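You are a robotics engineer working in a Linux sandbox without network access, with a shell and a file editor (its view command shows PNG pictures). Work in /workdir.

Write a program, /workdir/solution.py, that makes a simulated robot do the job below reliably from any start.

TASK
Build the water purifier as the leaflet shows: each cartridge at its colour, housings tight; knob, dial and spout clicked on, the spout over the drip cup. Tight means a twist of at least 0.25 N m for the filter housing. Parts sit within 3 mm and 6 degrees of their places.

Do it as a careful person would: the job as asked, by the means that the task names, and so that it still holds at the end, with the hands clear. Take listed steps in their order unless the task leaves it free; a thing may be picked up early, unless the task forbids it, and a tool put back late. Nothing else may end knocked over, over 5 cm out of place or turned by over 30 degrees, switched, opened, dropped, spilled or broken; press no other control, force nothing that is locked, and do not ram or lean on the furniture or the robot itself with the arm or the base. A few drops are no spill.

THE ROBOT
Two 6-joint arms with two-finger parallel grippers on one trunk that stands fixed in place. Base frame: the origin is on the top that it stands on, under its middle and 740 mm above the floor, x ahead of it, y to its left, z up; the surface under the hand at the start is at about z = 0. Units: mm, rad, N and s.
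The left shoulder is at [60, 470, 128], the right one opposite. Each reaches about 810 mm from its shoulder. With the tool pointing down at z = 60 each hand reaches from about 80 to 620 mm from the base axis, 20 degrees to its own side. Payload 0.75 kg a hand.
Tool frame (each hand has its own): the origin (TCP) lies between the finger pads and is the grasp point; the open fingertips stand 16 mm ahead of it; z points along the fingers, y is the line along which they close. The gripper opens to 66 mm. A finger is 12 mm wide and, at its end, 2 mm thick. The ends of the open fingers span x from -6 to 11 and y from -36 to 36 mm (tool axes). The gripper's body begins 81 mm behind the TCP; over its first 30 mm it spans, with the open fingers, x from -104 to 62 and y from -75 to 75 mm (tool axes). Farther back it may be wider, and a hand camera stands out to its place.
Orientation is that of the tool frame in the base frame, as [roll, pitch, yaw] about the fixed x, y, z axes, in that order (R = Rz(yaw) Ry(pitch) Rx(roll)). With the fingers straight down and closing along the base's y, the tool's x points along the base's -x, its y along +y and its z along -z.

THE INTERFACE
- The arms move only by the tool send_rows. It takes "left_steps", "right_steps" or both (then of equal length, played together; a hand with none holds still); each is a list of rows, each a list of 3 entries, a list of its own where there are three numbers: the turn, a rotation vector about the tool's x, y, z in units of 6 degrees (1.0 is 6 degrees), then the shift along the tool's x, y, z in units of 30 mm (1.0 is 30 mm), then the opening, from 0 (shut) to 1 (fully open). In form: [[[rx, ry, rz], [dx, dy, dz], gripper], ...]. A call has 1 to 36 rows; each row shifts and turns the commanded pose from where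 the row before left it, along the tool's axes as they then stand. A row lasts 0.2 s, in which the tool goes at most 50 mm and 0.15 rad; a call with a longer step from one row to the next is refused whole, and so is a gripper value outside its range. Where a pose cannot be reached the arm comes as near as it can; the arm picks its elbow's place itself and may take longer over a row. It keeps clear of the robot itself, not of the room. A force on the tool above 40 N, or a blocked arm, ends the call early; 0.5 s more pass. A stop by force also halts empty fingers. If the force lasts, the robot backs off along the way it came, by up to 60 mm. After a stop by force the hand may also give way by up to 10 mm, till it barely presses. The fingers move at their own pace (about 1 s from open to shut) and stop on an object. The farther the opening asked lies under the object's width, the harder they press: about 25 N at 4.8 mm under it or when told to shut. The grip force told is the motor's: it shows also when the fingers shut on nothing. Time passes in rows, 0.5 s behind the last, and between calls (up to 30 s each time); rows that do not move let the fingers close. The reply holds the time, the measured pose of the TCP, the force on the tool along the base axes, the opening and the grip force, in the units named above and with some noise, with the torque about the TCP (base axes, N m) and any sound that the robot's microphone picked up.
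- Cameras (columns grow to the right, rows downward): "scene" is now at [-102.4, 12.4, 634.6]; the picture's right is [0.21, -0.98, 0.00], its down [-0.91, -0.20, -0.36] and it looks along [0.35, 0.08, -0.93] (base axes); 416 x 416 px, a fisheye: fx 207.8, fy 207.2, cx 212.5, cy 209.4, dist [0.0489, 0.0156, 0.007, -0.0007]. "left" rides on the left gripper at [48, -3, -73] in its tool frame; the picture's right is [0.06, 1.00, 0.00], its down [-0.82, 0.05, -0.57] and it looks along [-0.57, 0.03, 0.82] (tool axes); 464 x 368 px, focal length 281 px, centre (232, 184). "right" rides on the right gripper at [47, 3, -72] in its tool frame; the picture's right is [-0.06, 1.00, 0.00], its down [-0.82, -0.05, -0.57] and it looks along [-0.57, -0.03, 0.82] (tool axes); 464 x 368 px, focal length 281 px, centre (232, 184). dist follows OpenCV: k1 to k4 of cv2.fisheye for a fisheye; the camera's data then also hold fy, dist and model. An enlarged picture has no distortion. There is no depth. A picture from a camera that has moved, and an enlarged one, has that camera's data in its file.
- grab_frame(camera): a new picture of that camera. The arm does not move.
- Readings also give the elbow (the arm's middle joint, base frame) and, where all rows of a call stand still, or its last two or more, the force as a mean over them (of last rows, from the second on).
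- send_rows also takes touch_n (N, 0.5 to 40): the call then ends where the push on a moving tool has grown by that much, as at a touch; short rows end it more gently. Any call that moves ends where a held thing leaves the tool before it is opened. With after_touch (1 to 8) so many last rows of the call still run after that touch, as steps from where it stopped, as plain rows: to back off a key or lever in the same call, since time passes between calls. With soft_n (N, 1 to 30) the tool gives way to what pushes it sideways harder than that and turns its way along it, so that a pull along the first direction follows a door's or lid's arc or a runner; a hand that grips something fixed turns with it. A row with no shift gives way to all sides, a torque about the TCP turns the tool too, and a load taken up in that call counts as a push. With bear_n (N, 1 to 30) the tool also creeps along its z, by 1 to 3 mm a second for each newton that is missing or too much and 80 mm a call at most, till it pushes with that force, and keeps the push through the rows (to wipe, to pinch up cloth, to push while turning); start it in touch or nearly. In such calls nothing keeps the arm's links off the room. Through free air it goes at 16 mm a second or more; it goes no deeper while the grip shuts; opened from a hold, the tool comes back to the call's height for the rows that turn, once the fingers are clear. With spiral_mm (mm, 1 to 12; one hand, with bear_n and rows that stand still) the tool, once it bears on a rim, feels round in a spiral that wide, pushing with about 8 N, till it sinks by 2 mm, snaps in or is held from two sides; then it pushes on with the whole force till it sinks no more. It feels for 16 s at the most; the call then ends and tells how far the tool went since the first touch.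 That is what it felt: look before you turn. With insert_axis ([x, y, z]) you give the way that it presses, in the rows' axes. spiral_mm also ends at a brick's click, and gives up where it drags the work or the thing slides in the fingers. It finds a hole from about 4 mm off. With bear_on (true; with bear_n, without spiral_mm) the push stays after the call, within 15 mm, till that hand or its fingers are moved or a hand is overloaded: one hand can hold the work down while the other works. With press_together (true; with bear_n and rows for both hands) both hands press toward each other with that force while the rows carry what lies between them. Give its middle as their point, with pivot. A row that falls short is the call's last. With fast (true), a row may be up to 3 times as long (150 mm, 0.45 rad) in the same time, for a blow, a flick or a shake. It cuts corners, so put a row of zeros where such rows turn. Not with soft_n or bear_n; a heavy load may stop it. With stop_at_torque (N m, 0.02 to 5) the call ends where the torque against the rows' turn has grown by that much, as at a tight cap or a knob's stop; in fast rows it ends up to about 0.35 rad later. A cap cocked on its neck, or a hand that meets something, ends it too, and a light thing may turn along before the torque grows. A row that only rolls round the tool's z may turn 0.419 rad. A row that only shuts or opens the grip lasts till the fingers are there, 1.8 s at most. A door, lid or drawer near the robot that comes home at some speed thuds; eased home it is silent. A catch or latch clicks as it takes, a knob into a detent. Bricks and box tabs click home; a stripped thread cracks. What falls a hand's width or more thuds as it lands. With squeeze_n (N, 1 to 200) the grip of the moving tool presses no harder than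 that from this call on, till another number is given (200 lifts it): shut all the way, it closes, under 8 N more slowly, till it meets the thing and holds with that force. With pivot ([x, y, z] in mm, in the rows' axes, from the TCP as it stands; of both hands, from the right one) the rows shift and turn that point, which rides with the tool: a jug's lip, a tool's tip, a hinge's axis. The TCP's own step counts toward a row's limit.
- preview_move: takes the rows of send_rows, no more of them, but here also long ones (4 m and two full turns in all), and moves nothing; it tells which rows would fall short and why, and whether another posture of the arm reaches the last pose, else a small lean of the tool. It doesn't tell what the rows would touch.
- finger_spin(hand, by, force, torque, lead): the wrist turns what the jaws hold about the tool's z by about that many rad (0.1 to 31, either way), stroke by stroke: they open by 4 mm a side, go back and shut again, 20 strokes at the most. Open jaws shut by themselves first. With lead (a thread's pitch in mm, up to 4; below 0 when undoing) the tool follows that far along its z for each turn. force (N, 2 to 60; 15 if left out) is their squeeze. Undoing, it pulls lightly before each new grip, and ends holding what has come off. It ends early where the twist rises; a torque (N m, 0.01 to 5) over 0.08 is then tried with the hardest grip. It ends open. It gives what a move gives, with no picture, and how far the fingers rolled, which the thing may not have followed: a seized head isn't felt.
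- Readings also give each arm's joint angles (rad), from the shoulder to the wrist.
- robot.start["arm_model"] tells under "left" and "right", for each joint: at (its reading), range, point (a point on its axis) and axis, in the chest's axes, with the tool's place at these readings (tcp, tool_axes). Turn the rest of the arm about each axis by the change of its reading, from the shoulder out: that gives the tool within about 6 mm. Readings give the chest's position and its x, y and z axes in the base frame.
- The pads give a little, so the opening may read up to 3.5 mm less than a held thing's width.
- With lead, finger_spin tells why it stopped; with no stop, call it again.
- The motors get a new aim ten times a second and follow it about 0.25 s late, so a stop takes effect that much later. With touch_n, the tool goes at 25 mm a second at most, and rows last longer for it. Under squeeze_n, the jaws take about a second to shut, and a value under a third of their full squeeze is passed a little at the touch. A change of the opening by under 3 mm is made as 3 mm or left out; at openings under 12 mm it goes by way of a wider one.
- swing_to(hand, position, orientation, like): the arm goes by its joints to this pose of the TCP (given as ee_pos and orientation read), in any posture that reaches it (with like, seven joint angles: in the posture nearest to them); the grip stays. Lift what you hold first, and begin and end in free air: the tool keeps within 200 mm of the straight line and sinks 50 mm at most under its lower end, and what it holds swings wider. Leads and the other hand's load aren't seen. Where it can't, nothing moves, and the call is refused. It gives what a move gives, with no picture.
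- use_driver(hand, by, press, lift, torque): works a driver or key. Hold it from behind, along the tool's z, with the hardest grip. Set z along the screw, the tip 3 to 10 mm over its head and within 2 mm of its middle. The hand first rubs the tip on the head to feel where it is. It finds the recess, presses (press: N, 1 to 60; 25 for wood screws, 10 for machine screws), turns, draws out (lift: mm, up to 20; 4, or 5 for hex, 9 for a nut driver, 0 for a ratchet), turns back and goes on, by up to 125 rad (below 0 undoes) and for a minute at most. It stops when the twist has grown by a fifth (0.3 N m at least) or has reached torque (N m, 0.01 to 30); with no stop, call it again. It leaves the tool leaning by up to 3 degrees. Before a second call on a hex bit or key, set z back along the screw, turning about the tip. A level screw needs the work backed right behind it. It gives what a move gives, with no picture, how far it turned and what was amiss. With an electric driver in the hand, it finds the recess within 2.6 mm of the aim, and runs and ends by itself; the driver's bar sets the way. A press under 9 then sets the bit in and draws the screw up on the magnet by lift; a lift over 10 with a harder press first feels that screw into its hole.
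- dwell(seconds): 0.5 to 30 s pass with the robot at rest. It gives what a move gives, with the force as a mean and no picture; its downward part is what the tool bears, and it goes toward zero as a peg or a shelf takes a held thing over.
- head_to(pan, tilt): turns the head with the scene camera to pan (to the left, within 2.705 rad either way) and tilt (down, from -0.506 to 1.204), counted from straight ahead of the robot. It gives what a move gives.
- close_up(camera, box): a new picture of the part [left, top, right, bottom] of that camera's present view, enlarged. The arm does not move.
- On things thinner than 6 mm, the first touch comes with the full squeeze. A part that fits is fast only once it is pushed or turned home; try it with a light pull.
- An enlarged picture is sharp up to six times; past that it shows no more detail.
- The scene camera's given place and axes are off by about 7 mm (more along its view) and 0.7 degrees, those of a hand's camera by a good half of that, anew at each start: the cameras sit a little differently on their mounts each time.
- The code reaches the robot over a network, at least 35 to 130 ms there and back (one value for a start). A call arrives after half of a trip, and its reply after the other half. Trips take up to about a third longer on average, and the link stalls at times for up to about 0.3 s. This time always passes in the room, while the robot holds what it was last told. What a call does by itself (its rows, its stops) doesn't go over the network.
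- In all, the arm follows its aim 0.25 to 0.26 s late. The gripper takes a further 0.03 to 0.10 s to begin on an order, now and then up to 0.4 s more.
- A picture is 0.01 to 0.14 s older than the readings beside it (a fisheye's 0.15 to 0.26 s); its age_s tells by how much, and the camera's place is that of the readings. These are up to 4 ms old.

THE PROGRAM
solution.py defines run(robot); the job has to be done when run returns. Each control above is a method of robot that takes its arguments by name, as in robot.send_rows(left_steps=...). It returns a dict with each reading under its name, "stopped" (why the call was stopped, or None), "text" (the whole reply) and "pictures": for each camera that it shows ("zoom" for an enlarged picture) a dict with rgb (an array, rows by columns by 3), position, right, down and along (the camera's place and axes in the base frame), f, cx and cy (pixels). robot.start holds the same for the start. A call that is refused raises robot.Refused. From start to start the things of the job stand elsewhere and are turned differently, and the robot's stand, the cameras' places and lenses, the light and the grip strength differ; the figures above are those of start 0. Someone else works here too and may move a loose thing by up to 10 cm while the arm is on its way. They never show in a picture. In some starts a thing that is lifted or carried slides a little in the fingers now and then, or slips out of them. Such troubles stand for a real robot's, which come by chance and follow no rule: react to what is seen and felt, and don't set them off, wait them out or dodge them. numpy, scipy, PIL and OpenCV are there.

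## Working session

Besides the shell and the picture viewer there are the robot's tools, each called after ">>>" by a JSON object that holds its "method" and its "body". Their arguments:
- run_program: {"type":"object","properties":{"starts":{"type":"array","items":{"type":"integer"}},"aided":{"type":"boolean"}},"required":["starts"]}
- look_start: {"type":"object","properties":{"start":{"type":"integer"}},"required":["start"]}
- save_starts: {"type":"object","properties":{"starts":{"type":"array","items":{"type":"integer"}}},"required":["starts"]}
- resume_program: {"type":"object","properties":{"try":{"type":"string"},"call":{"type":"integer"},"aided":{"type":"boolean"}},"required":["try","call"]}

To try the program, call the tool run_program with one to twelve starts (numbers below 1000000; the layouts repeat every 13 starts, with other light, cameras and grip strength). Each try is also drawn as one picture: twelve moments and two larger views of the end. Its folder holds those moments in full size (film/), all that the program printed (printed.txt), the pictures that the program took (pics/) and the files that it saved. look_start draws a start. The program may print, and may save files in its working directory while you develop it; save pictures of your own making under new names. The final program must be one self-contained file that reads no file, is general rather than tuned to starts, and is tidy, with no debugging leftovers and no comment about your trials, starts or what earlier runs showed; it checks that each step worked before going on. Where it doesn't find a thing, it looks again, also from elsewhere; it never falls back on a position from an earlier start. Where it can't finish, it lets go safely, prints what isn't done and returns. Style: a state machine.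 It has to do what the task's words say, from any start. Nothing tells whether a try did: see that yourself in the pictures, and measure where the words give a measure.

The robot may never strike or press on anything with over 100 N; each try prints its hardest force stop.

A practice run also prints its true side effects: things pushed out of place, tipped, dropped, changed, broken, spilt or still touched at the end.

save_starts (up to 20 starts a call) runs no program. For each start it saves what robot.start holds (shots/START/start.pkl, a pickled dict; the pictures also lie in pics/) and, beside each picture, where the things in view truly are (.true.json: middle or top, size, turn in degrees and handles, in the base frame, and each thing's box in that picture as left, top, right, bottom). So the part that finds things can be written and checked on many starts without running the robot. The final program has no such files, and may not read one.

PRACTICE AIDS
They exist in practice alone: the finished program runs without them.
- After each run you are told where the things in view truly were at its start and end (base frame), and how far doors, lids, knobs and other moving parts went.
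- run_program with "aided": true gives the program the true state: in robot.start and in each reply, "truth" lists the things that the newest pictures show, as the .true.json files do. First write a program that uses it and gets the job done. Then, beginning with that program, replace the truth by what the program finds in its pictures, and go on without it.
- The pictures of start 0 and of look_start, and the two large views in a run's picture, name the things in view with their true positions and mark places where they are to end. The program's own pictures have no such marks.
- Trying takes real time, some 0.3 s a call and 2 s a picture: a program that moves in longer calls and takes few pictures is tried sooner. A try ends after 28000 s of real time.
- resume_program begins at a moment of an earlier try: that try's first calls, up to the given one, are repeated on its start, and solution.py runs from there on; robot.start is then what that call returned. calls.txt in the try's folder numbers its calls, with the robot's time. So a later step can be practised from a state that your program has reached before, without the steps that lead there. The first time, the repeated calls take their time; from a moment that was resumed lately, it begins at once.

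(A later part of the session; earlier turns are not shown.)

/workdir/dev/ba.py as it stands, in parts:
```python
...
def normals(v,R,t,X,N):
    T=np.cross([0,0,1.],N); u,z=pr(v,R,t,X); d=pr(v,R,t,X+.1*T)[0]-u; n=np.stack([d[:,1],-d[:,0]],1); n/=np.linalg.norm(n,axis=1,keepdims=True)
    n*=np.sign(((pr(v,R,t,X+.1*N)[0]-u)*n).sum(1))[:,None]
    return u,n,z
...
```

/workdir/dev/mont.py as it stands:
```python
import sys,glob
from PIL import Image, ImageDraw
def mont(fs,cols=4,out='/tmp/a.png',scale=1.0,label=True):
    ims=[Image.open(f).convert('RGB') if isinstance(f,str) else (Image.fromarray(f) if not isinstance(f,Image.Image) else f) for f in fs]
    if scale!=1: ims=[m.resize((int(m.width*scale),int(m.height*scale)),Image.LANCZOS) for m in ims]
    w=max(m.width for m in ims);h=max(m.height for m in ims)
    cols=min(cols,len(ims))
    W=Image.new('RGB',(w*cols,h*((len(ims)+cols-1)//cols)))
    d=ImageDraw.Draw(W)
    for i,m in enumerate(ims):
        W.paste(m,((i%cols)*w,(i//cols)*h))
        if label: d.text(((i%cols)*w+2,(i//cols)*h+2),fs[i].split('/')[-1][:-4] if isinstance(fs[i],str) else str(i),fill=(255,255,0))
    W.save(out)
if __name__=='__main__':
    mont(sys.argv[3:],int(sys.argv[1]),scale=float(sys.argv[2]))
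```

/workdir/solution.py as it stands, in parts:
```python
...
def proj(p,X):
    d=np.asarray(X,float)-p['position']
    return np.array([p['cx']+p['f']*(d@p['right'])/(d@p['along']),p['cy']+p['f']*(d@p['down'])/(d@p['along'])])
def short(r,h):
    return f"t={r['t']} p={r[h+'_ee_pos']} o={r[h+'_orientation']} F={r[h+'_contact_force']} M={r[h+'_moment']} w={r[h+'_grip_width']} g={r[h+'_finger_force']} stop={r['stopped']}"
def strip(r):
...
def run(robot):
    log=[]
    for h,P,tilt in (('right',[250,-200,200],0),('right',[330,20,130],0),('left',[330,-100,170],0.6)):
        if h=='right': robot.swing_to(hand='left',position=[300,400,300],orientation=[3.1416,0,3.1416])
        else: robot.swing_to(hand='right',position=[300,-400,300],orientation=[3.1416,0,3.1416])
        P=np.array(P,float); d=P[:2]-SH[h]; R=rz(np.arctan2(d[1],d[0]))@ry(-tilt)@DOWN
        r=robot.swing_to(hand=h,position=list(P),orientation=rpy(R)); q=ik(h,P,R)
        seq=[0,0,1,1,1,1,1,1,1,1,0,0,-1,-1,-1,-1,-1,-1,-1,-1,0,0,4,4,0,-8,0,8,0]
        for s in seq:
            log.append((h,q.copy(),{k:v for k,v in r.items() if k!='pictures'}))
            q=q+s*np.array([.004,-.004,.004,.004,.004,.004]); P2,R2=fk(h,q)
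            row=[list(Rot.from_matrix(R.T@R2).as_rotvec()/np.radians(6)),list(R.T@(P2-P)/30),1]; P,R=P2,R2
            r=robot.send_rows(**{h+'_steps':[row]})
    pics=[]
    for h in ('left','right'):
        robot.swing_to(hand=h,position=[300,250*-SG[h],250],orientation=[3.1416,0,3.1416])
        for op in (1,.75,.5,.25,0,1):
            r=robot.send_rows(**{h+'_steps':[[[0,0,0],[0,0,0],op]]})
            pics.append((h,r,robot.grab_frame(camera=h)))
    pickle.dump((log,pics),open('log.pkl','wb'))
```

View /tmp/a.png

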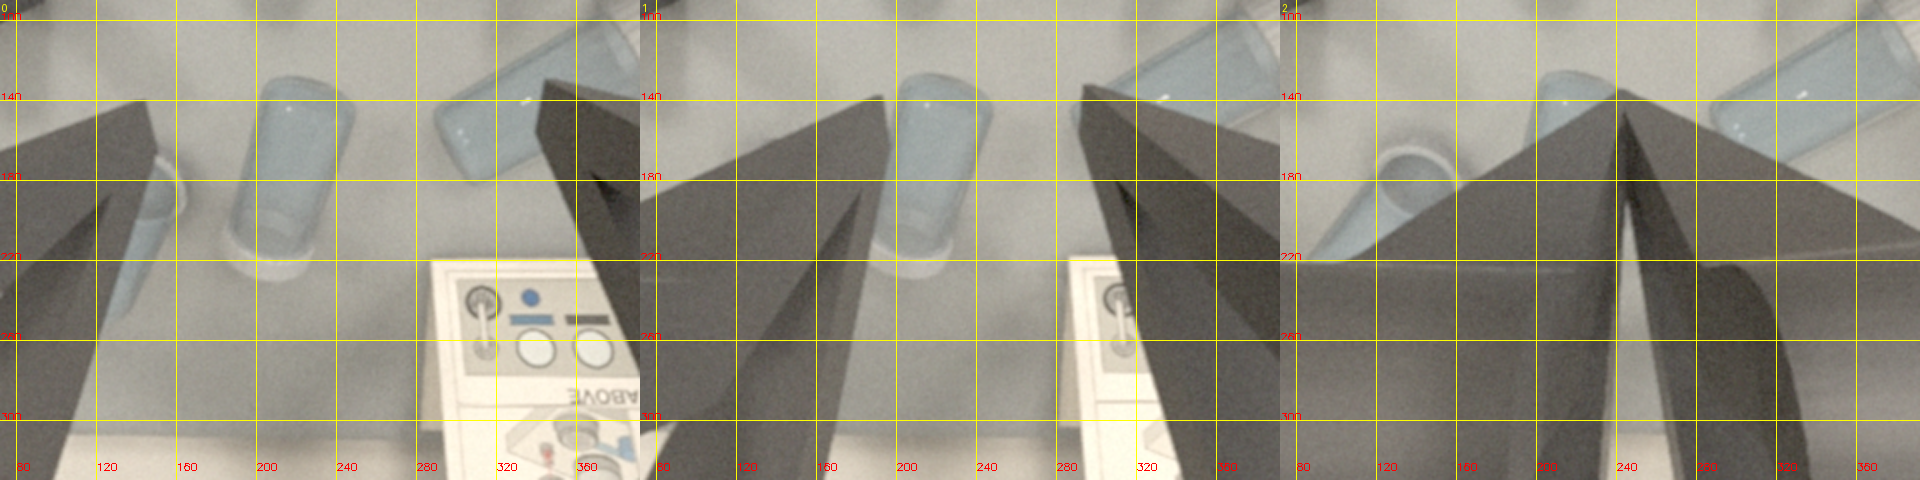

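```bash
mkdir -p /workdir/dev/src; cd /workdir/dev/src; cat > 10_geometry.py <<'EOF'
"""Builds the three-stage water purifier of the leaflet.

The program finds the parts with the head camera, calibrates both arms on the
purifier's base, and then runs a state machine over the leaflet's steps. Each
part is looked at again by the hand before it is taken, measured in the
fingers, brought over its place, felt home and checked.

Units are mm, rad and N. A pose is a 4 x 4 matrix in the robot's base frame.
"""
from dataclasses import dataclass, field

import cv2
import numpy as np
from scipy.optimize import least_squares
from scipy.spatial.transform import Rotation

# ---------------------------------------------------------------- geometry

X_AXIS, Y_AXIS, UP = np.eye(3)
DEG = np.pi / 180


def unit(v):
    return v / np.maximum(np.linalg.norm(v, axis=-1, keepdims=True), 1e-9)


def wrap(angle):
    return (angle + np.pi) % (2 * np.pi) - np.pi


def angle_between(a, b):
    return np.arccos(np.clip(np.sum(unit(a) * unit(b), axis=-1), -1, 1))


def turn(axis, angle):
    """Rotation matrices about coordinate axis 0, 1 or 2."""
    angle = np.asarray(angle, float)
    i, j = (axis + 1) % 3, (axis + 2) % 3
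    m = np.zeros(angle.shape + (3, 3))
    m[..., axis, axis] = 1
    m[..., i, i] = m[..., j, j] = np.cos(angle)
    m[..., j, i] = np.sin(angle)
    m[..., i, j] = -m[..., j, i]
    return m


def rotation(vector):
    return Rotation.from_rotvec(vector).as_matrix()


def rotation_vector(matrix):
    return Rotation.from_matrix(matrix).as_rotvec()


def swing(a, b):
    """The smallest rotation that takes direction a to direction b."""
    return rotation(unit(np.cross(a, b)) * angle_between(a, b))


def pose_of(axes=np.eye(3), place=(0, 0, 0)):
    axes, place = np.asarray(axes, float), np.asarray(place, float)
    pose = np.zeros(np.broadcast_shapes(axes.shape[:-2], place.shape[:-1]) + (4, 4))
    pose[..., :3, :3], pose[..., :3, 3], pose[..., 3, 3] = axes, place, 1
    return pose


def inverse(pose):
    axes = np.swapaxes(pose[..., :3, :3], -1, -2)
    return pose_of(axes, -(axes @ pose[..., :3, 3:])[..., 0])


def carry(pose, points):
    """Points of a pose's own frame in the outer frame."""
    return np.asarray(points, float) @ pose[:3, :3].T + pose[:3, 3]


def shifted(pose, by):
    return pose_of(pose[..., :3, :3], pose[..., :3, 3] + by)


def nudged(pose, step):
    """The pose turned about its own origin by step[:3] and shifted by step[3:], in outer axes."""
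    step = np.asarray(step, float)
    return pose_of(rotation(step[..., :3]) @ pose[:3, :3], pose[:3, 3] + step[..., 3:])


def step_between(a, b):
    """The step that nudges pose a onto pose b."""
    return np.r_[rotation_vector(b[:3, :3] @ a[:3, :3].T), b[:3, 3] - a[:3, 3]]


def heading(pose):
    return np.arctan2(pose[1, 0], pose[0, 0])


def grid(*axes):
    return np.stack(np.meshgrid(*axes, indexing="ij"), -1).reshape(-1, len(axes))


def span(half, step):
    count = int(half / step)
    return np.arange(-count, count + 1) * step


@dataclass
class Solid:
    """A cylinder (radius, half height) or a box (three half sizes) about a pose."""
    pose: np.ndarray
    half: tuple

    def placed(self, pose):
        return Solid(pose @ self.pose, self.half)

    def distance(self, points):
        p = np.abs((points - self.pose[:3, 3]) @ self.pose[:3, :3])
        if len(self.half) == 2:
            p = np.stack([np.hypot(p[..., 0], p[..., 1]), p[..., 2]], -1)
        d = p - self.half
        return np.linalg.norm(np.maximum(d, 0), axis=-1) + np.minimum(d.max(-1), 0)

    def hides(self, points, eye, margin):
        """Whether the lines of sight from the eye to the points pass through the solid."""
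        back = inverse(self.pose)
        p = carry(back, points)
        d = carry(back, eye) - p
        d[np.abs(d) < 1e-9] = 1e-9
        half = np.add(self.half, margin)
        flat = slice(2, 3) if len(half) == 2 else slice(0, 3)
        limit = half[-1:] if len(half) == 2 else half
        a, b = (-limit - p[:, flat]) / d[:, flat], (limit - p[:, flat]) / d[:, flat]
        enter, leave = np.minimum(a, b).max(1), np.maximum(a, b).min(1)
        if len(half) == 2:
            dd = (d[:, :2] ** 2).sum(1)
            middle = -(p[:, :2] * d[:, :2]).sum(1) / dd
            chord = middle ** 2 - ((p[:, :2] ** 2).sum(1) - half[0] ** 2) / dd
            root = np.sqrt(np.maximum(chord, 0))
            enter, leave = np.maximum(enter, middle - root), np.minimum(leave, middle + root)
        return np.maximum(enter, 0) < np.minimum(leave, 1)


def cylinder(radius, low, high, at=(0, 0)):
    return Solid(pose_of(place=(*at, (low + high) / 2)), (radius, (high - low) / 2))


def box(low, high):
    return Solid(pose_of(place=np.add(low, high) / 2), tuple(np.subtract(high, low) / 2))


def rod(start, end, radius):
    along = np.subtract(end, start)
    return Solid(pose_of(swing(UP, along), np.add(start, end) / 2), (radius, np.linalg.norm(along) / 2))


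EOF
cat > 20_shapes.py <<'EOF'
# ------------------------------------------------------------------ shapes
# A shape tells the edges that an eye sees of it, as rows of
# (x, y, z, direction along the edge, direction out of the edge's dark side, weight, kind).

ANY_EDGE, DARK_INSIDE, DARK_LINE = 0, 1, 2


def edge_rows(points, along, out=0.0, weight=1.0, kind=ANY_EDGE):
    rows = np.zeros((len(points), 11))
    rows[:, :3], rows[:, 3:6], rows[:, 6:9], rows[:, 9], rows[:, 10] = points, along, out, weight, kind
    return rows


def line_edge(start, end, pitch, **looks):
    along = np.subtract(end, start)
    count = max(2, int(np.linalg.norm(along) / pitch))
    share = (np.arange(count)[:, None] + 0.5) / count
    return edge_rows(np.add(start, share * along), unit(along), **looks)


class Lathe:
    """A turned shape. Its profile (radius, height, how plainly that corner shows) runs
    outward along the bottom, up the outside and inward over the top."""
    round = True

    def __init__(self, profile, kind=ANY_EDGE, pitch=2.5):
        self.profile = np.array(profile, float)
        self.kind, self.pitch = kind, pitch
        corners = self.profile[:, :2]
        self.radius, self.height = corners.max(0)
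        run = np.roll(corners, -1, 0) - corners
        self.normals = unit(np.stack([run[:, 1], -run[:, 0]], 1))
        self.solids = [cylinder(self.radius, 0, self.height)]
        section = np.zeros((int(self.height * 8) + 16, int(self.radius * 8) + 16), np.uint8)
        cv2.fillPoly(section, [np.round(corners * 8 + (0, 8)).astype(np.int32)], 1)
        self.section = cv2.erode(section, np.ones((5, 5), np.uint8))

    def hidden(self, points, eye):
        steps = np.geomspace(0.7, 2 * self.radius + self.height, 28)[:, None, None]
        p = points + steps * unit(eye - points)
        row = np.clip(p[..., 2] * 8 + 8.5, 0, self.section.shape[0] - 1).astype(int)
        column = np.clip(np.hypot(p[..., 0], p[..., 1]) * 8 + 0.5, 0, self.section.shape[1] - 1).astype(int)
        return self.section[row, column].any(0)

    def edges(self, eye):
        rows = []
        away, bearing = np.hypot(eye[0], eye[1]), np.arctan2(eye[1], eye[0])
        for i, (r, z, plain) in enumerate(self.profile):
            before, after = self.normals[i - 1], self.normals[i]
            if r > 0 and plain >= 0:
                a = np.linspace(0, 2 * np.pi, max(12, int(2 * np.pi * r / self.pitch)), endpoint=False)
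                out = np.stack([np.cos(a), np.sin(a), 0 * a], 1)
                sight = np.stack([out @ eye - r, np.full(len(a), eye[2] - z)], 1)
                faces = (sight @ before > 0).astype(int) + (sight @ after > 0)
                convex = before[0] * after[1] - before[1] * after[0] > 0
                outline = (faces == 1) & convex
                weight = np.where(outline, 1.0, plain * (faces == 2))
                outer = outline & (r >= self.radius - 2)
                circle = edge_rows(r * out + z * UP, np.cross(UP, out), out, weight, self.kind * outer)
                rows.append(circle[weight > 0])
            r2, z2 = self.profile[(i + 1) % len(self.profile), :2]
            if after[0] > 0.9 and z2 - z > self.pitch:
                reach = (r - after[1] * (eye[2] - z) / after[0]) / max(away, 1e-6)
                for side in (-1, 1) if abs(reach) < 1 else ():
                    a = bearing + side * np.arccos(reach)
                    out = np.array([np.cos(a), np.sin(a), 0])
                    rows.append(line_edge(r * out + z * UP, r2 * out + z2 * UP, self.pitch, out=out,
                                          kind=self.kind * (r >= self.radius - 2)))
        rows = np.concatenate(rows)
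        return rows[~self.hidden(rows[:, :3], eye)]


HEAD = Lathe([(0, 0, 0), (23.2, 0, 0), (23.2, 14.8, 0), (22.2, 15.8, 0), (7.2, 15.8, 0), (7.2, 30, 0),
              (5.2, 32, 0.3), (0, 32, 0)], DARK_INSIDE)
POST = Lathe([(0, 0, 0), (8.95, 0, 0), (8.95, 3, 0), (4, 3, 0), (4, 12, 0), (3, 13, 0), (0, 13, 0)],
             DARK_INSIDE, 1.5)
STUB = Lathe([(0, 0, 0), (9, 0, 0), (9, 13, 0), (8, 14, 0), (6.5, 14, 0), (6.5, 29, 0), (5.5, 30, 0.3),
              (0, 30, 0)], DARK_INSIDE, 1.5)
SEAT = Lathe([(28, 0, 0), (30.5, 0, 0.3), (30.5, 4, 0.3), (28, 4, 0.3)])


class PurifierBase:
    """The base: x runs along it toward the spout, y toward the heads, and z = 0 is the table."""
    round = False
    deck = 24.0
    half = (162.0, 75.0)
    heads = [np.array([x, 35.0, 24.0]) for x in (-115.0, -31.0, 53.0)]
    labels = [np.array([x, -8.4, 24.0]) for x in (-115.0, -31.0, 53.0)]
    dial_post = np.array([-115.0, -43.5, 24.0])
    knob_post = np.array([49.2, -43.5, 24.0])
    stub = np.array([127.0, 35.0, 24.0])
    seat = np.array([125.0, -33.0, 24.0])

    def __init__(self):
        self.features = [(HEAD, at) for at in self.heads] + [
            (POST, self.dial_post), (POST, self.knob_post), (STUB, self.stub), (SEAT, self.seat)]
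        self.bosses = [cylinder(23.2, 24, 40, at[:2]) for at in self.heads]
        self.bosses += [cylinder(7.2, 24, 56, at[:2]) for at in self.heads]
        self.bosses += [cylinder(9, 24, 54, self.stub[:2])]
        self.bosses += [cylinder(5, 24, 37, at[:2]) for at in (self.dial_post, self.knob_post)]
        self.solids = [box((-162, -75, 0), (162, 75, self.deck))] + self.bosses

    def edges(self, eye):
        rows = []
        for i, middle in enumerate(self.labels):
            half, kind = ((32.3, 7.35), DARK_LINE) if i == 0 else ((32.8, 7.85), DARK_INSIDE)
            for out, along, reach, length in self.sides(half):
                at = middle + out * reach
                rows.append(line_edge(at - along * (length - 1.5), at + along * (length - 1.5), 2.5,
                                      out=out, kind=kind))
        for out, along, reach, length in self.sides((160.7, 74.4)):
            if eye @ out < reach - 5:
                at = out * reach + UP * (self.deck - 1.8)
                rows.append(line_edge(at - along * (length - 10), at + along * (length - 10), 7,
                                      out=-out, weight=0.3, kind=DARK_INSIDE))
        rows = np.concatenate(rows)
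        for boss in self.bosses:
            rows = rows[~boss.hides(rows[:, :3], eye, 1.0)]
        rows = [rows]
        for shape, at in self.features:
            rows.append(shape.edges(eye - at))
            rows[-1][:, :3] += at
        return np.concatenate(rows)

    @staticmethod
    def sides(half):
        return [(sign * out, along, reach, length) for sign in (-1, 1)
                for out, along, reach, length in ((X_AXIS, Y_AXIS, *half), (Y_AXIS, X_AXIS, *half[::-1]))]


class Fingers:
    """Both fingers at an opening, in the tool's frame."""
    round = False
    tip_near, tip_far = np.array([6.0, 0.0, 16.0]), np.array([-5.5, 0.0, 16.0])
    outer_near, inner_far = np.array([12.0, 8.0, -10.0]), np.array([-14.0, 2.0, -20.0])

    def __init__(self, opening):
        self.opening = opening

    def corners(self, points, side):
        return (np.array(points, float) + Y_AXIS * self.opening / 2) * (1, side, 1)

    def edges(self, eye):
        rows = []
        for side in (-1, 1):
            a, b, c, d = self.corners([self.outer_near, self.tip_near, self.tip_far, self.inner_far], side)
            inward = -side * Y_AXIS
            rows += [line_edge(a, b + 0.1 * (a - b), 1.0, out=X_AXIS, kind=DARK_INSIDE),
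                     line_edge(b + 0.1 * (c - b), c + 0.1 * (b - c), 0.7, out=inward, kind=DARK_INSIDE),
                     line_edge(c + 0.05 * (d - c), d, 1.3, out=inward, kind=DARK_INSIDE)]
        return np.concatenate(rows)

    def hulls(self):
        root = [(24, 2, -42), (24, 23, -42), (-24, 2, -42), (-24, 23, -42), (26, 3, -52), (26, 24, -52),
                (-26, 3, -52), (-26, 24, -52)]
        tip = [self.tip_near, self.tip_far, self.tip_near + 1.5 * Y_AXIS, self.outer_near, self.inner_far]
        return [self.corners(root + tip, side) for side in (-1, 1)]


RING = Lathe([(25.3, 0, 0), (28.5, 0, 0), (29.5, 1, 0), (29.5, 4, 0), (28.5, 5, 0), (25.3, 5, 0), (24.3, 4, 0),
              (24.3, 1, 0)], DARK_INSIDE)
CARTRIDGE = Lathe([(8.5, 0, 0.5), (19, 0, 0), (20, 1, 0), (20, 94, 0.5), (19, 95, 0), (8.5, 95, 0.5),
                   (7.6, 94, 0.5), (7.6, 1, 0.5)])
HOUSING = Lathe([(24.5, 0, 0.5), (29.5, 0, 0.5), (29.5, 14, 0.5), (27, 14, 0.5), (27, 111, 0.5), (25, 113, 0),
                 (0, 113, 0), (0, 110, 0), (24.5, 110, 0)])
DIAL = Lathe([(0, 0, 0), (19.7, 0, 0), (19.7, 13, 0), (18.8, 14, 0.5), (0, 14, 0)])
KNOB = Lathe([(0, 0, 0), (14.7, 0, 0), (14.7, 19, 0), (13.7, 20, 0.5), (0, 20, 0)])
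CUP = Lathe([(0, 0, 0), (26, 0, 0), (27, 1, 0), (27, 22, 1), (24.2, 22, 1), (24.2, 17, 0), (21.8, 17, 0.5),
             (21.8, 3, 0.3), (0, 3, 0)])
GRILLE = Lathe([(0, 0, 0), (23.5, 0, 0), (23.5, 9, 0.7), (0, 9, 0)])
COLLAR = Lathe([(9.5, 0, 0), (18, 0, 0), (18, 8, 0.5), (16, 10, 0.5), (9.5, 10, 1)], pitch=1.7)
BASE = PurifierBase()


EOF
cat > 30_vision.py <<'EOF'
# ------------------------------------------------------------------ vision

def look_up(image, pixels):
    """Bilinear samples of an image at pixel positions of any shape."""
    flat = (pixels.reshape(-1, 2) - 0.5).astype(np.float32)
    padded = np.resize(flat, (-(-len(flat) // 1024), 1024, 2)) if len(flat) else np.zeros((1, 1, 2), np.float32)
    values = cv2.remap(image, padded, None, cv2.INTER_LINEAR, borderMode=cv2.BORDER_CONSTANT)
    return values.reshape((-1,) + image.shape[2:])[:len(flat)].reshape(pixels.shape[:-1] + image.shape[2:])


def blurred(image, sigma):
    return cv2.GaussianBlur(image, (0, 0), sigma)


class View:
    """A pinhole picture, the pose of its camera and a mask of the pixels that show the room."""

    def __init__(self, rgb, f, centre, pose, free=None):
        self.rgb = np.asarray(rgb, np.float32)
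        self.f, self.centre, self.pose = f, np.array(centre, float), pose
        self.free = np.ones(self.rgb.shape[:2], np.float32) if free is None else free
        self.free[:3], self.free[-3:], self.free[:, :3], self.free[:, -3:] = 0, 0, 0, 0
        self.cache = {}

    @property
    def eye(self):
        return self.pose[:3, 3]

    def project(self, points):
        c = (points - self.eye) @ self.pose[:3, :3]
        depth = np.maximum(c[..., 2], 1.0)
        return self.centre + self.f * c[..., :2] / depth[..., None], depth

    def rays(self, pixels):
        flat = (pixels - self.centre) / self.f
        return np.concatenate([flat, np.ones_like(flat[..., :1])], -1) @ self.pose[:3, :3].T

    def shows(self, points):
        return look_up(self.free, self.project(points)[0]) > 0.99

    def cover(self, points, margin):
        """Masks the outline of the points out."""
        pixels = np.clip(self.project(points)[0], -2e4, 2e4)
        hull = cv2.convexHull(pixels.astype(np.int32))
        cv2.fillConvexPoly(self.free, hull, 0)
        cv2.polylines(self.free, [hull], True, 0, 2 * int(margin) + 1)
        self.cache = {}

    def slopes(self, sigma):
        """Per pixel: the colour gradient's energy, its doubled direction (two values),
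        the brightness gradient (two values), the brightness, and the energy of mere grain."""
        if sigma not in self.cache:
            soft = blurred(self.rgb, sigma)
            gx, gy = (cv2.Sobel(soft, -1, 1 - i, i, scale=1 / 8) for i in (0, 1))
            xx, yy, xy = (gx * gx).mean(2), (gy * gy).mean(2), (gx * gy).mean(2)
            grain = 5 * np.percentile((xx + yy)[self.free > 0][::7], 35) + (0.35 / sigma) ** 2
            self.cache[sigma] = (np.dstack([xx + yy, xx - yy, 2 * xy]) * self.free[..., None],
                                 np.dstack([gx.mean(2), gy.mean(2), soft.mean(2)]), grain)
        return self.cache[sigma]

    def directions(self, sigma):
        """Per pixel, whatever the contrast: the edge's doubled and its signed direction."""
        if (sigma, 0) not in self.cache:
            energy, bright, grain = self.slopes(sigma)
            scale = energy[..., :1] + grain
            self.cache[sigma, 0] = np.dstack([energy[..., 1:] / scale,
                                              bright[..., :2] / np.sqrt(scale) * self.free[..., None]])
        return self.cache[sigma, 0]


def in_picture(view, poses, edges):
    """Pixels, depths and unit normals (out of the dark side) of a shape's edges at one or more poses."""
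    relative = inverse(view.pose) @ poses
    axes = np.swapaxes(relative[..., :3, :3], -1, -2).astype(np.float32)
    points = edges[:, :3].astype(np.float32) @ axes + relative[..., None, :3, 3].astype(np.float32)
    depth = np.maximum(points[..., 2:], 1.0)
    flat = points[..., :2] / depth
    along, out = (edges[:, i:i + 3].astype(np.float32) @ axes for i in (3, 6))
    along, out = along[..., :2] - flat * along[..., 2:], out[..., :2] - flat * out[..., 2:]
    normal = unit(np.stack([along[..., 1], -along[..., 0]], -1))
    normal *= np.where((normal * out).sum(-1, keepdims=True) < 0, -1, 1)
    return view.centre + view.f * flat, depth[..., 0], normal


def doubled(normal):
    return np.stack([normal[..., 0] ** 2 - normal[..., 1] ** 2, 2 * normal[..., 0] * normal[..., 1]], -1)


def agreement(view, shape, poses, sigma, count):
    """How well the picture's edges run along the shape's, for many poses at once (at most 1)."""
    poses = poses.copy()
    eyes = np.einsum("nji,nj->ni", poses[:, :3, :3], view.eye - poses[:, :3, 3])
    if shape.round:
        poses[:, :3, :3] = poses[:, :3, :3] @ turn(2, np.arctan2(eyes[:, 1], eyes[:, 0]))
        eyes = np.stack([np.hypot(eyes[:, 0], eyes[:, 1]), 0 * eyes[:, 0], eyes[:, 2]], 1)
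    keys = np.round(unit(eyes) * 5).astype(int) @ (1, 16, 256)
    scores = np.zeros(len(poses))
    for key in np.unique(keys):
        members = np.flatnonzero(keys == key)
        edges = shape.edges(eyes[members].mean(0))
        edges = edges[edges[:, 10] != DARK_LINE]
        shares = np.cumsum(edges[:, 9]) / edges[:, 9].sum()
        edges = edges[np.searchsorted(shares, (np.arange(count) + 0.5) / count)]
        for some in np.array_split(members, 1 + len(members) * count // 200000):
            pixels, _, normal = in_picture(view, poses[some], edges)
            found = look_up(view.directions(sigma), pixels)
            score = (found[..., :2] * doubled(normal)).sum(-1)
            wrong_way = (edges[:, 10] == DARK_INSIDE) & ((found[..., 2:] * normal).sum(-1) < 0)
            scores[some] = np.where(wrong_way, 0, np.maximum(score, -0.2)).mean(1)
    return scores


def best_poses(view, shape, poses, sigma, wanted, apart):
    """The few poses out of many that agree best with the picture, each unlike the better ones."""
    if len(poses) > 3000:
        rough = agreement(view, shape, poses, sigma, 20)
        poses = poses[np.argsort(-rough)[:max(3000, len(poses) // 25)]]
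    if not len(poses):
        return []
    poses = poses[np.argsort(-agreement(view, shape, poses, sigma, 100))]
    marks = poses[:, :3, 3:] + poses[:, :3, :3] @ np.diag([0.0 if shape.round else 60.0, 0.0, 60.0])
    chosen, left = [], np.ones(len(poses), bool)
    while left.any() and len(chosen) < wanted:
        i = np.argmax(left)
        chosen.append(poses[i])
        left &= np.linalg.norm(marks - marks[i], axis=1).max(1) > apart
    return chosen


@dataclass
class Fit:
    """A shape's pose, the share of its visible edges that were found there, the share of its
    edges that is visible, and the information matrix of a step from that pose."""
    pose: np.ndarray
    found: float = 0.0
    visible: float = 0.0
    information: np.ndarray = field(default_factory=lambda: np.zeros((6, 6)))


def edge_candidates(view, edges, pixels, normal, reach):
    """For each edge point: the offsets (px) along its normal of the best few edges, and their strengths."""
    energy, bright, grain = view.slopes(1.0)
    step = 0.5 if reach < 8 else 1.0
    offsets = span(reach + 1, step)
    line = pixels[:, None] + offsets[:, None] * normal[:, None]
    found, shade = look_up(energy, line), look_up(bright, line)
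    aligned = (found[..., 1:] * doubled(normal)[:, None]).sum(-1)
    height = np.sqrt(np.maximum(found[..., 0] + aligned, 0) / 2)
    strength = np.maximum(aligned, 0) / (found[..., 0] + grain)
    rising = (shade[..., :2] * normal[:, None]).sum(-1) > 0
    strength[(edges[:, 10:] == DARK_INSIDE) & ~rising] = 0
    thin = edges[:, 10] == DARK_LINE
    height[thin] = -shade[thin, :, 2]
    k = int(2 / step)
    dip = np.roll(shade[thin, :, 2], k, 1) + np.roll(shade[thin, :, 2], -k, 1) - 2 * shade[thin, :, 2]
    strength[thin] = np.maximum(dip, 0) ** 2 / (dip ** 2 + 16 * grain)
    before, here, after = height[:, :-2], height[:, 1:-1], height[:, 2:]
    places = offsets[1:-1] + step * 0.5 * (after - before) / np.maximum(2 * here - before - after, 1e-6)
    strength = (strength[:, 1:-1] * ((here > before) & (here >= after))) ** 2
    contrast = np.where(thin[:, None], 1.0, here) * (strength > 0)
    strength *= (contrast / np.maximum(contrast.max(1, keepdims=True), 1e-6)) ** 0.3
    best = np.argsort(-strength, 1)[:, :5]
    strength = np.take_along_axis(strength, best, 1)
    return np.take_along_axis(places, best, 1) * (strength > 0), strength


def fit_shape(views, shape, pose, spread, reach, blockers=(), expected=None, axes=np.eye(3)):
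    """Moves a shape till its edges lie on those of the pictures.

    spread: how far it may turn (three angles) and shift (three lengths) from the expected pose,
    about and along the given axes. reach: how far off its edges may be at first, in mm."""
    expected = pose if expected is None else expected
    both = np.kron(np.eye(2), axes)
    prior = both @ np.diag(1 / np.square(spread)) @ both.T
    result = Fit(pose)
    for reach in [reach * 0.55 ** i for i in range(int(np.log(max(reach, 0.6) / 0.6) / 0.6) + 1)] + [0.0]:
        measured, total = [], 0.0
        for view in views:
            edges = shape.edges(carry(inverse(pose), view.eye))
            total += edges[:, 9].sum()
            edges = edges[view.shows(carry(pose, edges[:, :3]))]
            for solid in blockers:
                edges = edges[~solid.hides(carry(pose, edges[:, :3]), view.eye, 1.5)]
            if len(edges) < 6:
                continue
            pixels, depth, normal = in_picture(view, pose, edges)
            scale = view.f / np.median(depth)
            width = np.clip(reach * scale / 2, max(0.8, 0.15 * scale), 25)
            places, strength = edge_candidates(view, edges, pixels, normal, 2.5 * width)
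            measured.append((view, edges, pixels, normal, places, strength, width, np.hypot(1.0, 0.2 * scale)))
        if not measured:
            return Fit(pose)
        for _ in range(4):
            information, pull, found, visible = np.zeros((6, 6)), np.zeros(6), 0.0, 0.0
            for view, edges, pixels, normal, places, strength, width, noise in measured:
                points = carry(pose, edges[:, :3])
                now, depth = view.project(points)
                misses = places - ((now - pixels) * normal).sum(1, keepdims=True)
                belief = strength * np.exp(-0.5 * (misses / width) ** 2)
                sure = belief.sum(1) / (belief.sum(1) + 0.15)
                miss = (belief * misses).sum(1) / (belief.sum(1) + 1e-9)
                lean = -((now - view.centre) * normal).sum(1, keepdims=True)
                slope = np.hstack([normal * view.f, lean]) / depth[:, None] @ view.pose[:3, :3].T
                jacobian = np.hstack([np.cross(points - pose[:3, 3], slope), slope])
                weighted = jacobian.T * (edges[:, 9] * sure / max(noise, width / 2) ** 2)
                information += weighted @ jacobian
                pull += weighted @ miss
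                found += edges[:, 9] @ np.minimum(belief.max(1) / 0.5, 1)
                visible += edges[:, 9].sum()
            pose = nudged(pose, np.linalg.solve(information + prior, pull + prior @ step_between(pose, expected)))
        result = Fit(pose, found / visible, visible / total, information)
    return result


EOF
cd ..; cat > build.py <<'EOF'
import glob,sys
src=''.join(open(f).read() for f in sorted(glob.glob('/workdir/dev/src/*.py')))
open('/workdir/dev/lib.py','w').write(src)
if len(sys.argv)>1:
    extra=''.join('\n\n'+open(f).read() for f in sys.argv[1:] if f!='final')
    open('/workdir/solution.py','w').write(src.rstrip()+'\n'+extra)
EOF
cat > dbg.py <<'EOF'
import pickle,glob,json,sys,time
from lib import *
from mont import mont
np.set_printoptions(precision=2,suppress=True,linewidth=220)
def pic_pose(p): return pose_of(Rotation.from_matrix(np.stack([p['right'],p['down'],p['along']],1)).as_matrix(),p['position'])
def tool_pose(r,h): return pose_of(Rotation.from_euler('xyz',r[h+'_orientation']).as_matrix(),r[h+'_ee_pos'])
def overlay(view,items,scale=2,crop=None,gamma=1.0,mask=False):
    im=(255*(np.clip(view.rgb,0,255)/255)**gamma).astype('u1')
    if mask: im[...,1]=np.where(view.free<.5,im[...,1]//2+60,im[...,1])
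    im=cv2.resize(im,None,fx=scale,fy=scale,interpolation=cv2.INTER_CUBIC); us=[]
    for k,(shape,pose) in enumerate(items):
        e=shape.edges(carry(inverse(pose),view.eye)); u,z=view.project(carry(pose,e[:,:3])); us.append(u)
        for a,w in zip(u,e[:,9]):
            if abs(a).max()<5000: cv2.circle(im,tuple(((a*scale-.5)*8).astype(int).tolist()),6,(255,0,0) if w>.9 else (0,255,0),-1,cv2.LINE_AA,3)
    if crop:
        u=np.concatenate(us)*scale; c=((u.min(0)+u.max(0))/2); 
        im=cv2.getRectSubPix(im,(crop,crop),tuple(np.round(c)+.5*(1-crop%2)))
    return im
EOF
cat > fing2.py <<'EOF'
from dbg import *
D=[]
for i in range(13):
    s=pickle.load(open(f'../shots/{i}/start.pkl','rb'))
    for h in ('left','right'):
        p=s['pictures'][h]; D.append([(View(p['rgb'],p['f'],(p['cx'],p['cy']),inverse(tool_pose(s,h))@pic_pose(p)),66.)])
for run in ('8','15'):
    pics=pickle.load(open(f'../runs/008_start{run}/log.pkl','rb'))[1]
    for k in (0,6):
        D.append([(View(g['pictures'][h]['rgb'],g['pictures'][h]['f'],(232,184),inverse(tool_pose(r,h))@pic_pose(g['pictures'][h])),66*op) for (h,r,g),op in zip(pics[k:k+4],(1,.75,.5,.25))])
pickle.dump(D,open('/tmp/D.pkl','wb'))
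out=[]
for d in D[:8]:
    v,w=d[0]; F=Fingers(w)
    P=pose_of(place=grid(span(12,1.5),span(12,1.5),span(12,2)))
    b=best_poses(v,F,P,2.0,1,5)[0]
    f=fit_shape([v],F,b,[.005]*3+[5]*3,4,expected=np.eye(4)); print(f.pose[:3,3],f.found)
    out.append(overlay(v,[(F,f.pose)],1.5,gamma=.6)[130:480])
mont(out[:4],2)
EOF
python3 build.py; python3 fing2.py
```

```text
[3.24 1.84 1.  ] 0.9613059521142088
[-0.88 -0.24 11.21] 0.9992315189250228
[ 2.   -4.21 -2.08] 0.9985077050483679
[ 4.92 -1.2  -5.66] 0.9840005230339746
[3.27 4.7  2.04] 0.9058577863176112
[-0.8  -1.4   9.87] 0.9798324597440864
[ 9.28 -4.23 -4.18] 0.7921318262876338
[ 9.08 -2.7  -0.97] 0.9672961037563758
```

View /tmp/a.png

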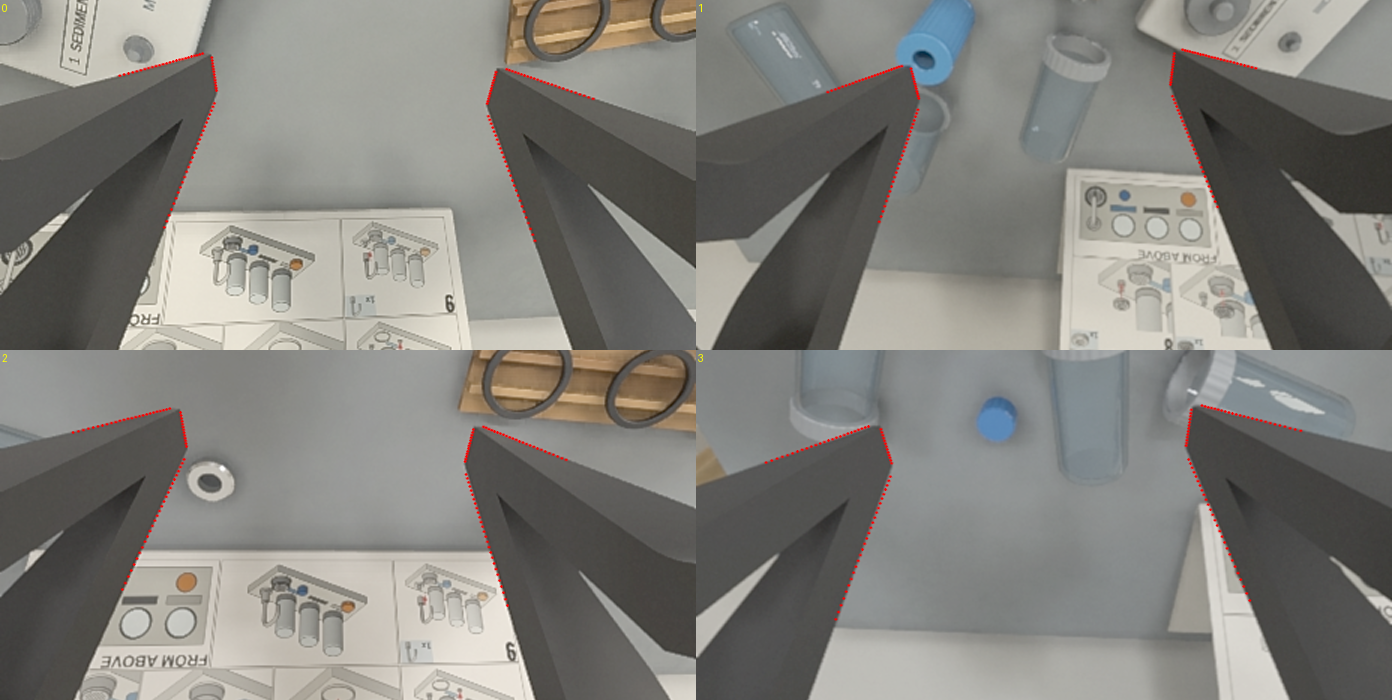

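```bash
cd /workdir/dev; cat > fing3.py <<'EOF'
from dbg import *
D=pickle.load(open('/tmp/D.pkl','rb'))
P=pose_of(place=grid(span(12,1.5),span(12,1.5),span(16,2)))
def setp(x):
    Fingers.tip_near=np.array([x[0],x[1],16]);Fingers.tip_far=np.array([x[2],x[3],16]);Fingers.outer_near=np.array([x[4],x[5],-10]);Fingers.inner_far=np.array([x[6],x[7],-20])
x=np.array([8.5,0,-3,0,14.5,8,-11.5,2]); setp(x)
poses=[fit_shape([d[0][0]],Fingers(66),best_poses(d[0][0],Fingers(66),P,2.0,1,5)[0],[.005]*3+[5]*3,4,expected=np.eye(4)).pose for d in D]
for it in range(4):
    M=[]
    for k,d in enumerate(D):
        for v,w in d:
            e=Fingers(w).edges(None); u,z,n=in_picture(v,poses[k],e); pl,st=edge_candidates(v,e,u,n,[8,4,3,3][it])
            ok=st[:,0]>.5; M.append((k,v,w,ok,u+pl[:,:1]*n,n,np.linalg.norm(np.diff(e[:,:3],axis=0),axis=1)))
    import lib
    counts={}
    def pts(w):
        F=Fingers(w); out=[]
        for side in (-1,1):
            a,b,c,d=F.corners([F.outer_near,F.tip_near,F.tip_far,F.inner_far],side)
            for (s,e),m in zip(((a,b+.1*(a-b)),(b+.1*(c-b),c+.1*(b-c)),(c+.05*(d-c),d)),CN): out.append(s+(np.arange(m)[:,None]+.5)/m*(e-s))
        return np.concatenate(out)
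    F=Fingers(0);a,b,c,d=F.outer_near,F.tip_near,F.tip_far,F.inner_far
    CN=[int(np.linalg.norm(a-b)*.9),int(np.linalg.norm(b-c)*.8/.7),int(np.linalg.norm(c-d)*.95/1.3)]
    def f(y):
        setp(y[:8]); X={w:pts(w) for w in {m[2] for m in M}}; T=[nudged(np.eye(4),y[8+6*k:14+6*k]*[.01,.01,.01,1,1,1]) for k in range(len(D))]
        return np.concatenate([((v.project(carry(T[k],X[w]))[0]-m)*n).sum(1)[ok]/.7 for k,v,w,ok,m,n,_ in M]+[(y[8:].reshape(-1,6)/[.4,.4,.4,3,3,4]).ravel()*.3])
    y=np.r_[x,np.concatenate([step_between(np.eye(4),p)*[100,100,100,1,1,1] for p in poses])]
    s=least_squares(f,y,loss='soft_l1',max_nfev=8); x=s.x[:8]; setp(x); Y=s.x[8:].reshape(-1,6); poses=[nudged(np.eye(4),y*[.01,.01,.01,1,1,1]) for y in Y]
    print(x,np.median(abs(s.fun))*.7,Y.mean(0),Y.std(0))
print(Y[[0,1,4,5,16,17,26,27,28,29]])
EOF
time python3 fing3.py
```

```text
[  8.79   0.24  -1.65   0.19  14.06  11.49 -14.44   3.73] 0.12778039275623332 [ 0.04 -0.1  -0.02  0.12 -0.21  0.88] [0.68 0.52 0.85 3.73 2.81 4.9 ]
[  8.82   0.25  -1.63   0.19  13.76  12.57 -14.83   3.89] 0.1448913689318966 [ 0.06 -0.09 -0.01  0.12 -0.2   0.87] [0.67 0.51 0.74 3.75 2.81 4.9 ]
[  8.83   0.26  -1.64   0.2   13.76  12.54 -14.8    3.88] 0.13828515116955065 [ 0.05 -0.09 -0.02  0.12 -0.21  0.88] [0.67 0.5  0.7  3.75 2.8  4.89]
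[  8.83   0.25  -1.64   0.19  13.76  12.55 -14.81   3.88] 0.13716681637479167 [ 0.06 -0.08 -0.02  0.12 -0.21  0.88] [0.66 0.51 0.69 3.75 2.8  4.9 ]
[[ 1.01 -0.04 -0.32 -0.04  2.02  1.73]
 [-0.39 -0.14 -0.39 -4.2  -0.38 12.1 ]
 [-0.06  0.48  0.07  0.06  4.91  2.82]
 [-0.73  0.08  0.07 -4.16 -1.56 10.74]
 [ 0.01 -0.78  0.5   3.78 -0.84  2.08]
 [-0.58 -0.93  0.09 -0.94  4.3  -1.76]
 [ 0.64 -0.2   0.89  3.94 -0.78  1.7 ]
 [ 0.01 -0.77  0.6  -0.5   4.2  -1.99]
 [-0.31  0.21 -0.16 -0.68 -1.27  2.34]
 [-0.68 -0.05  0.34 -2.82  1.89  4.88]]
real	0m12.138s
user	0m16.501s
sys	0m0.436s
```

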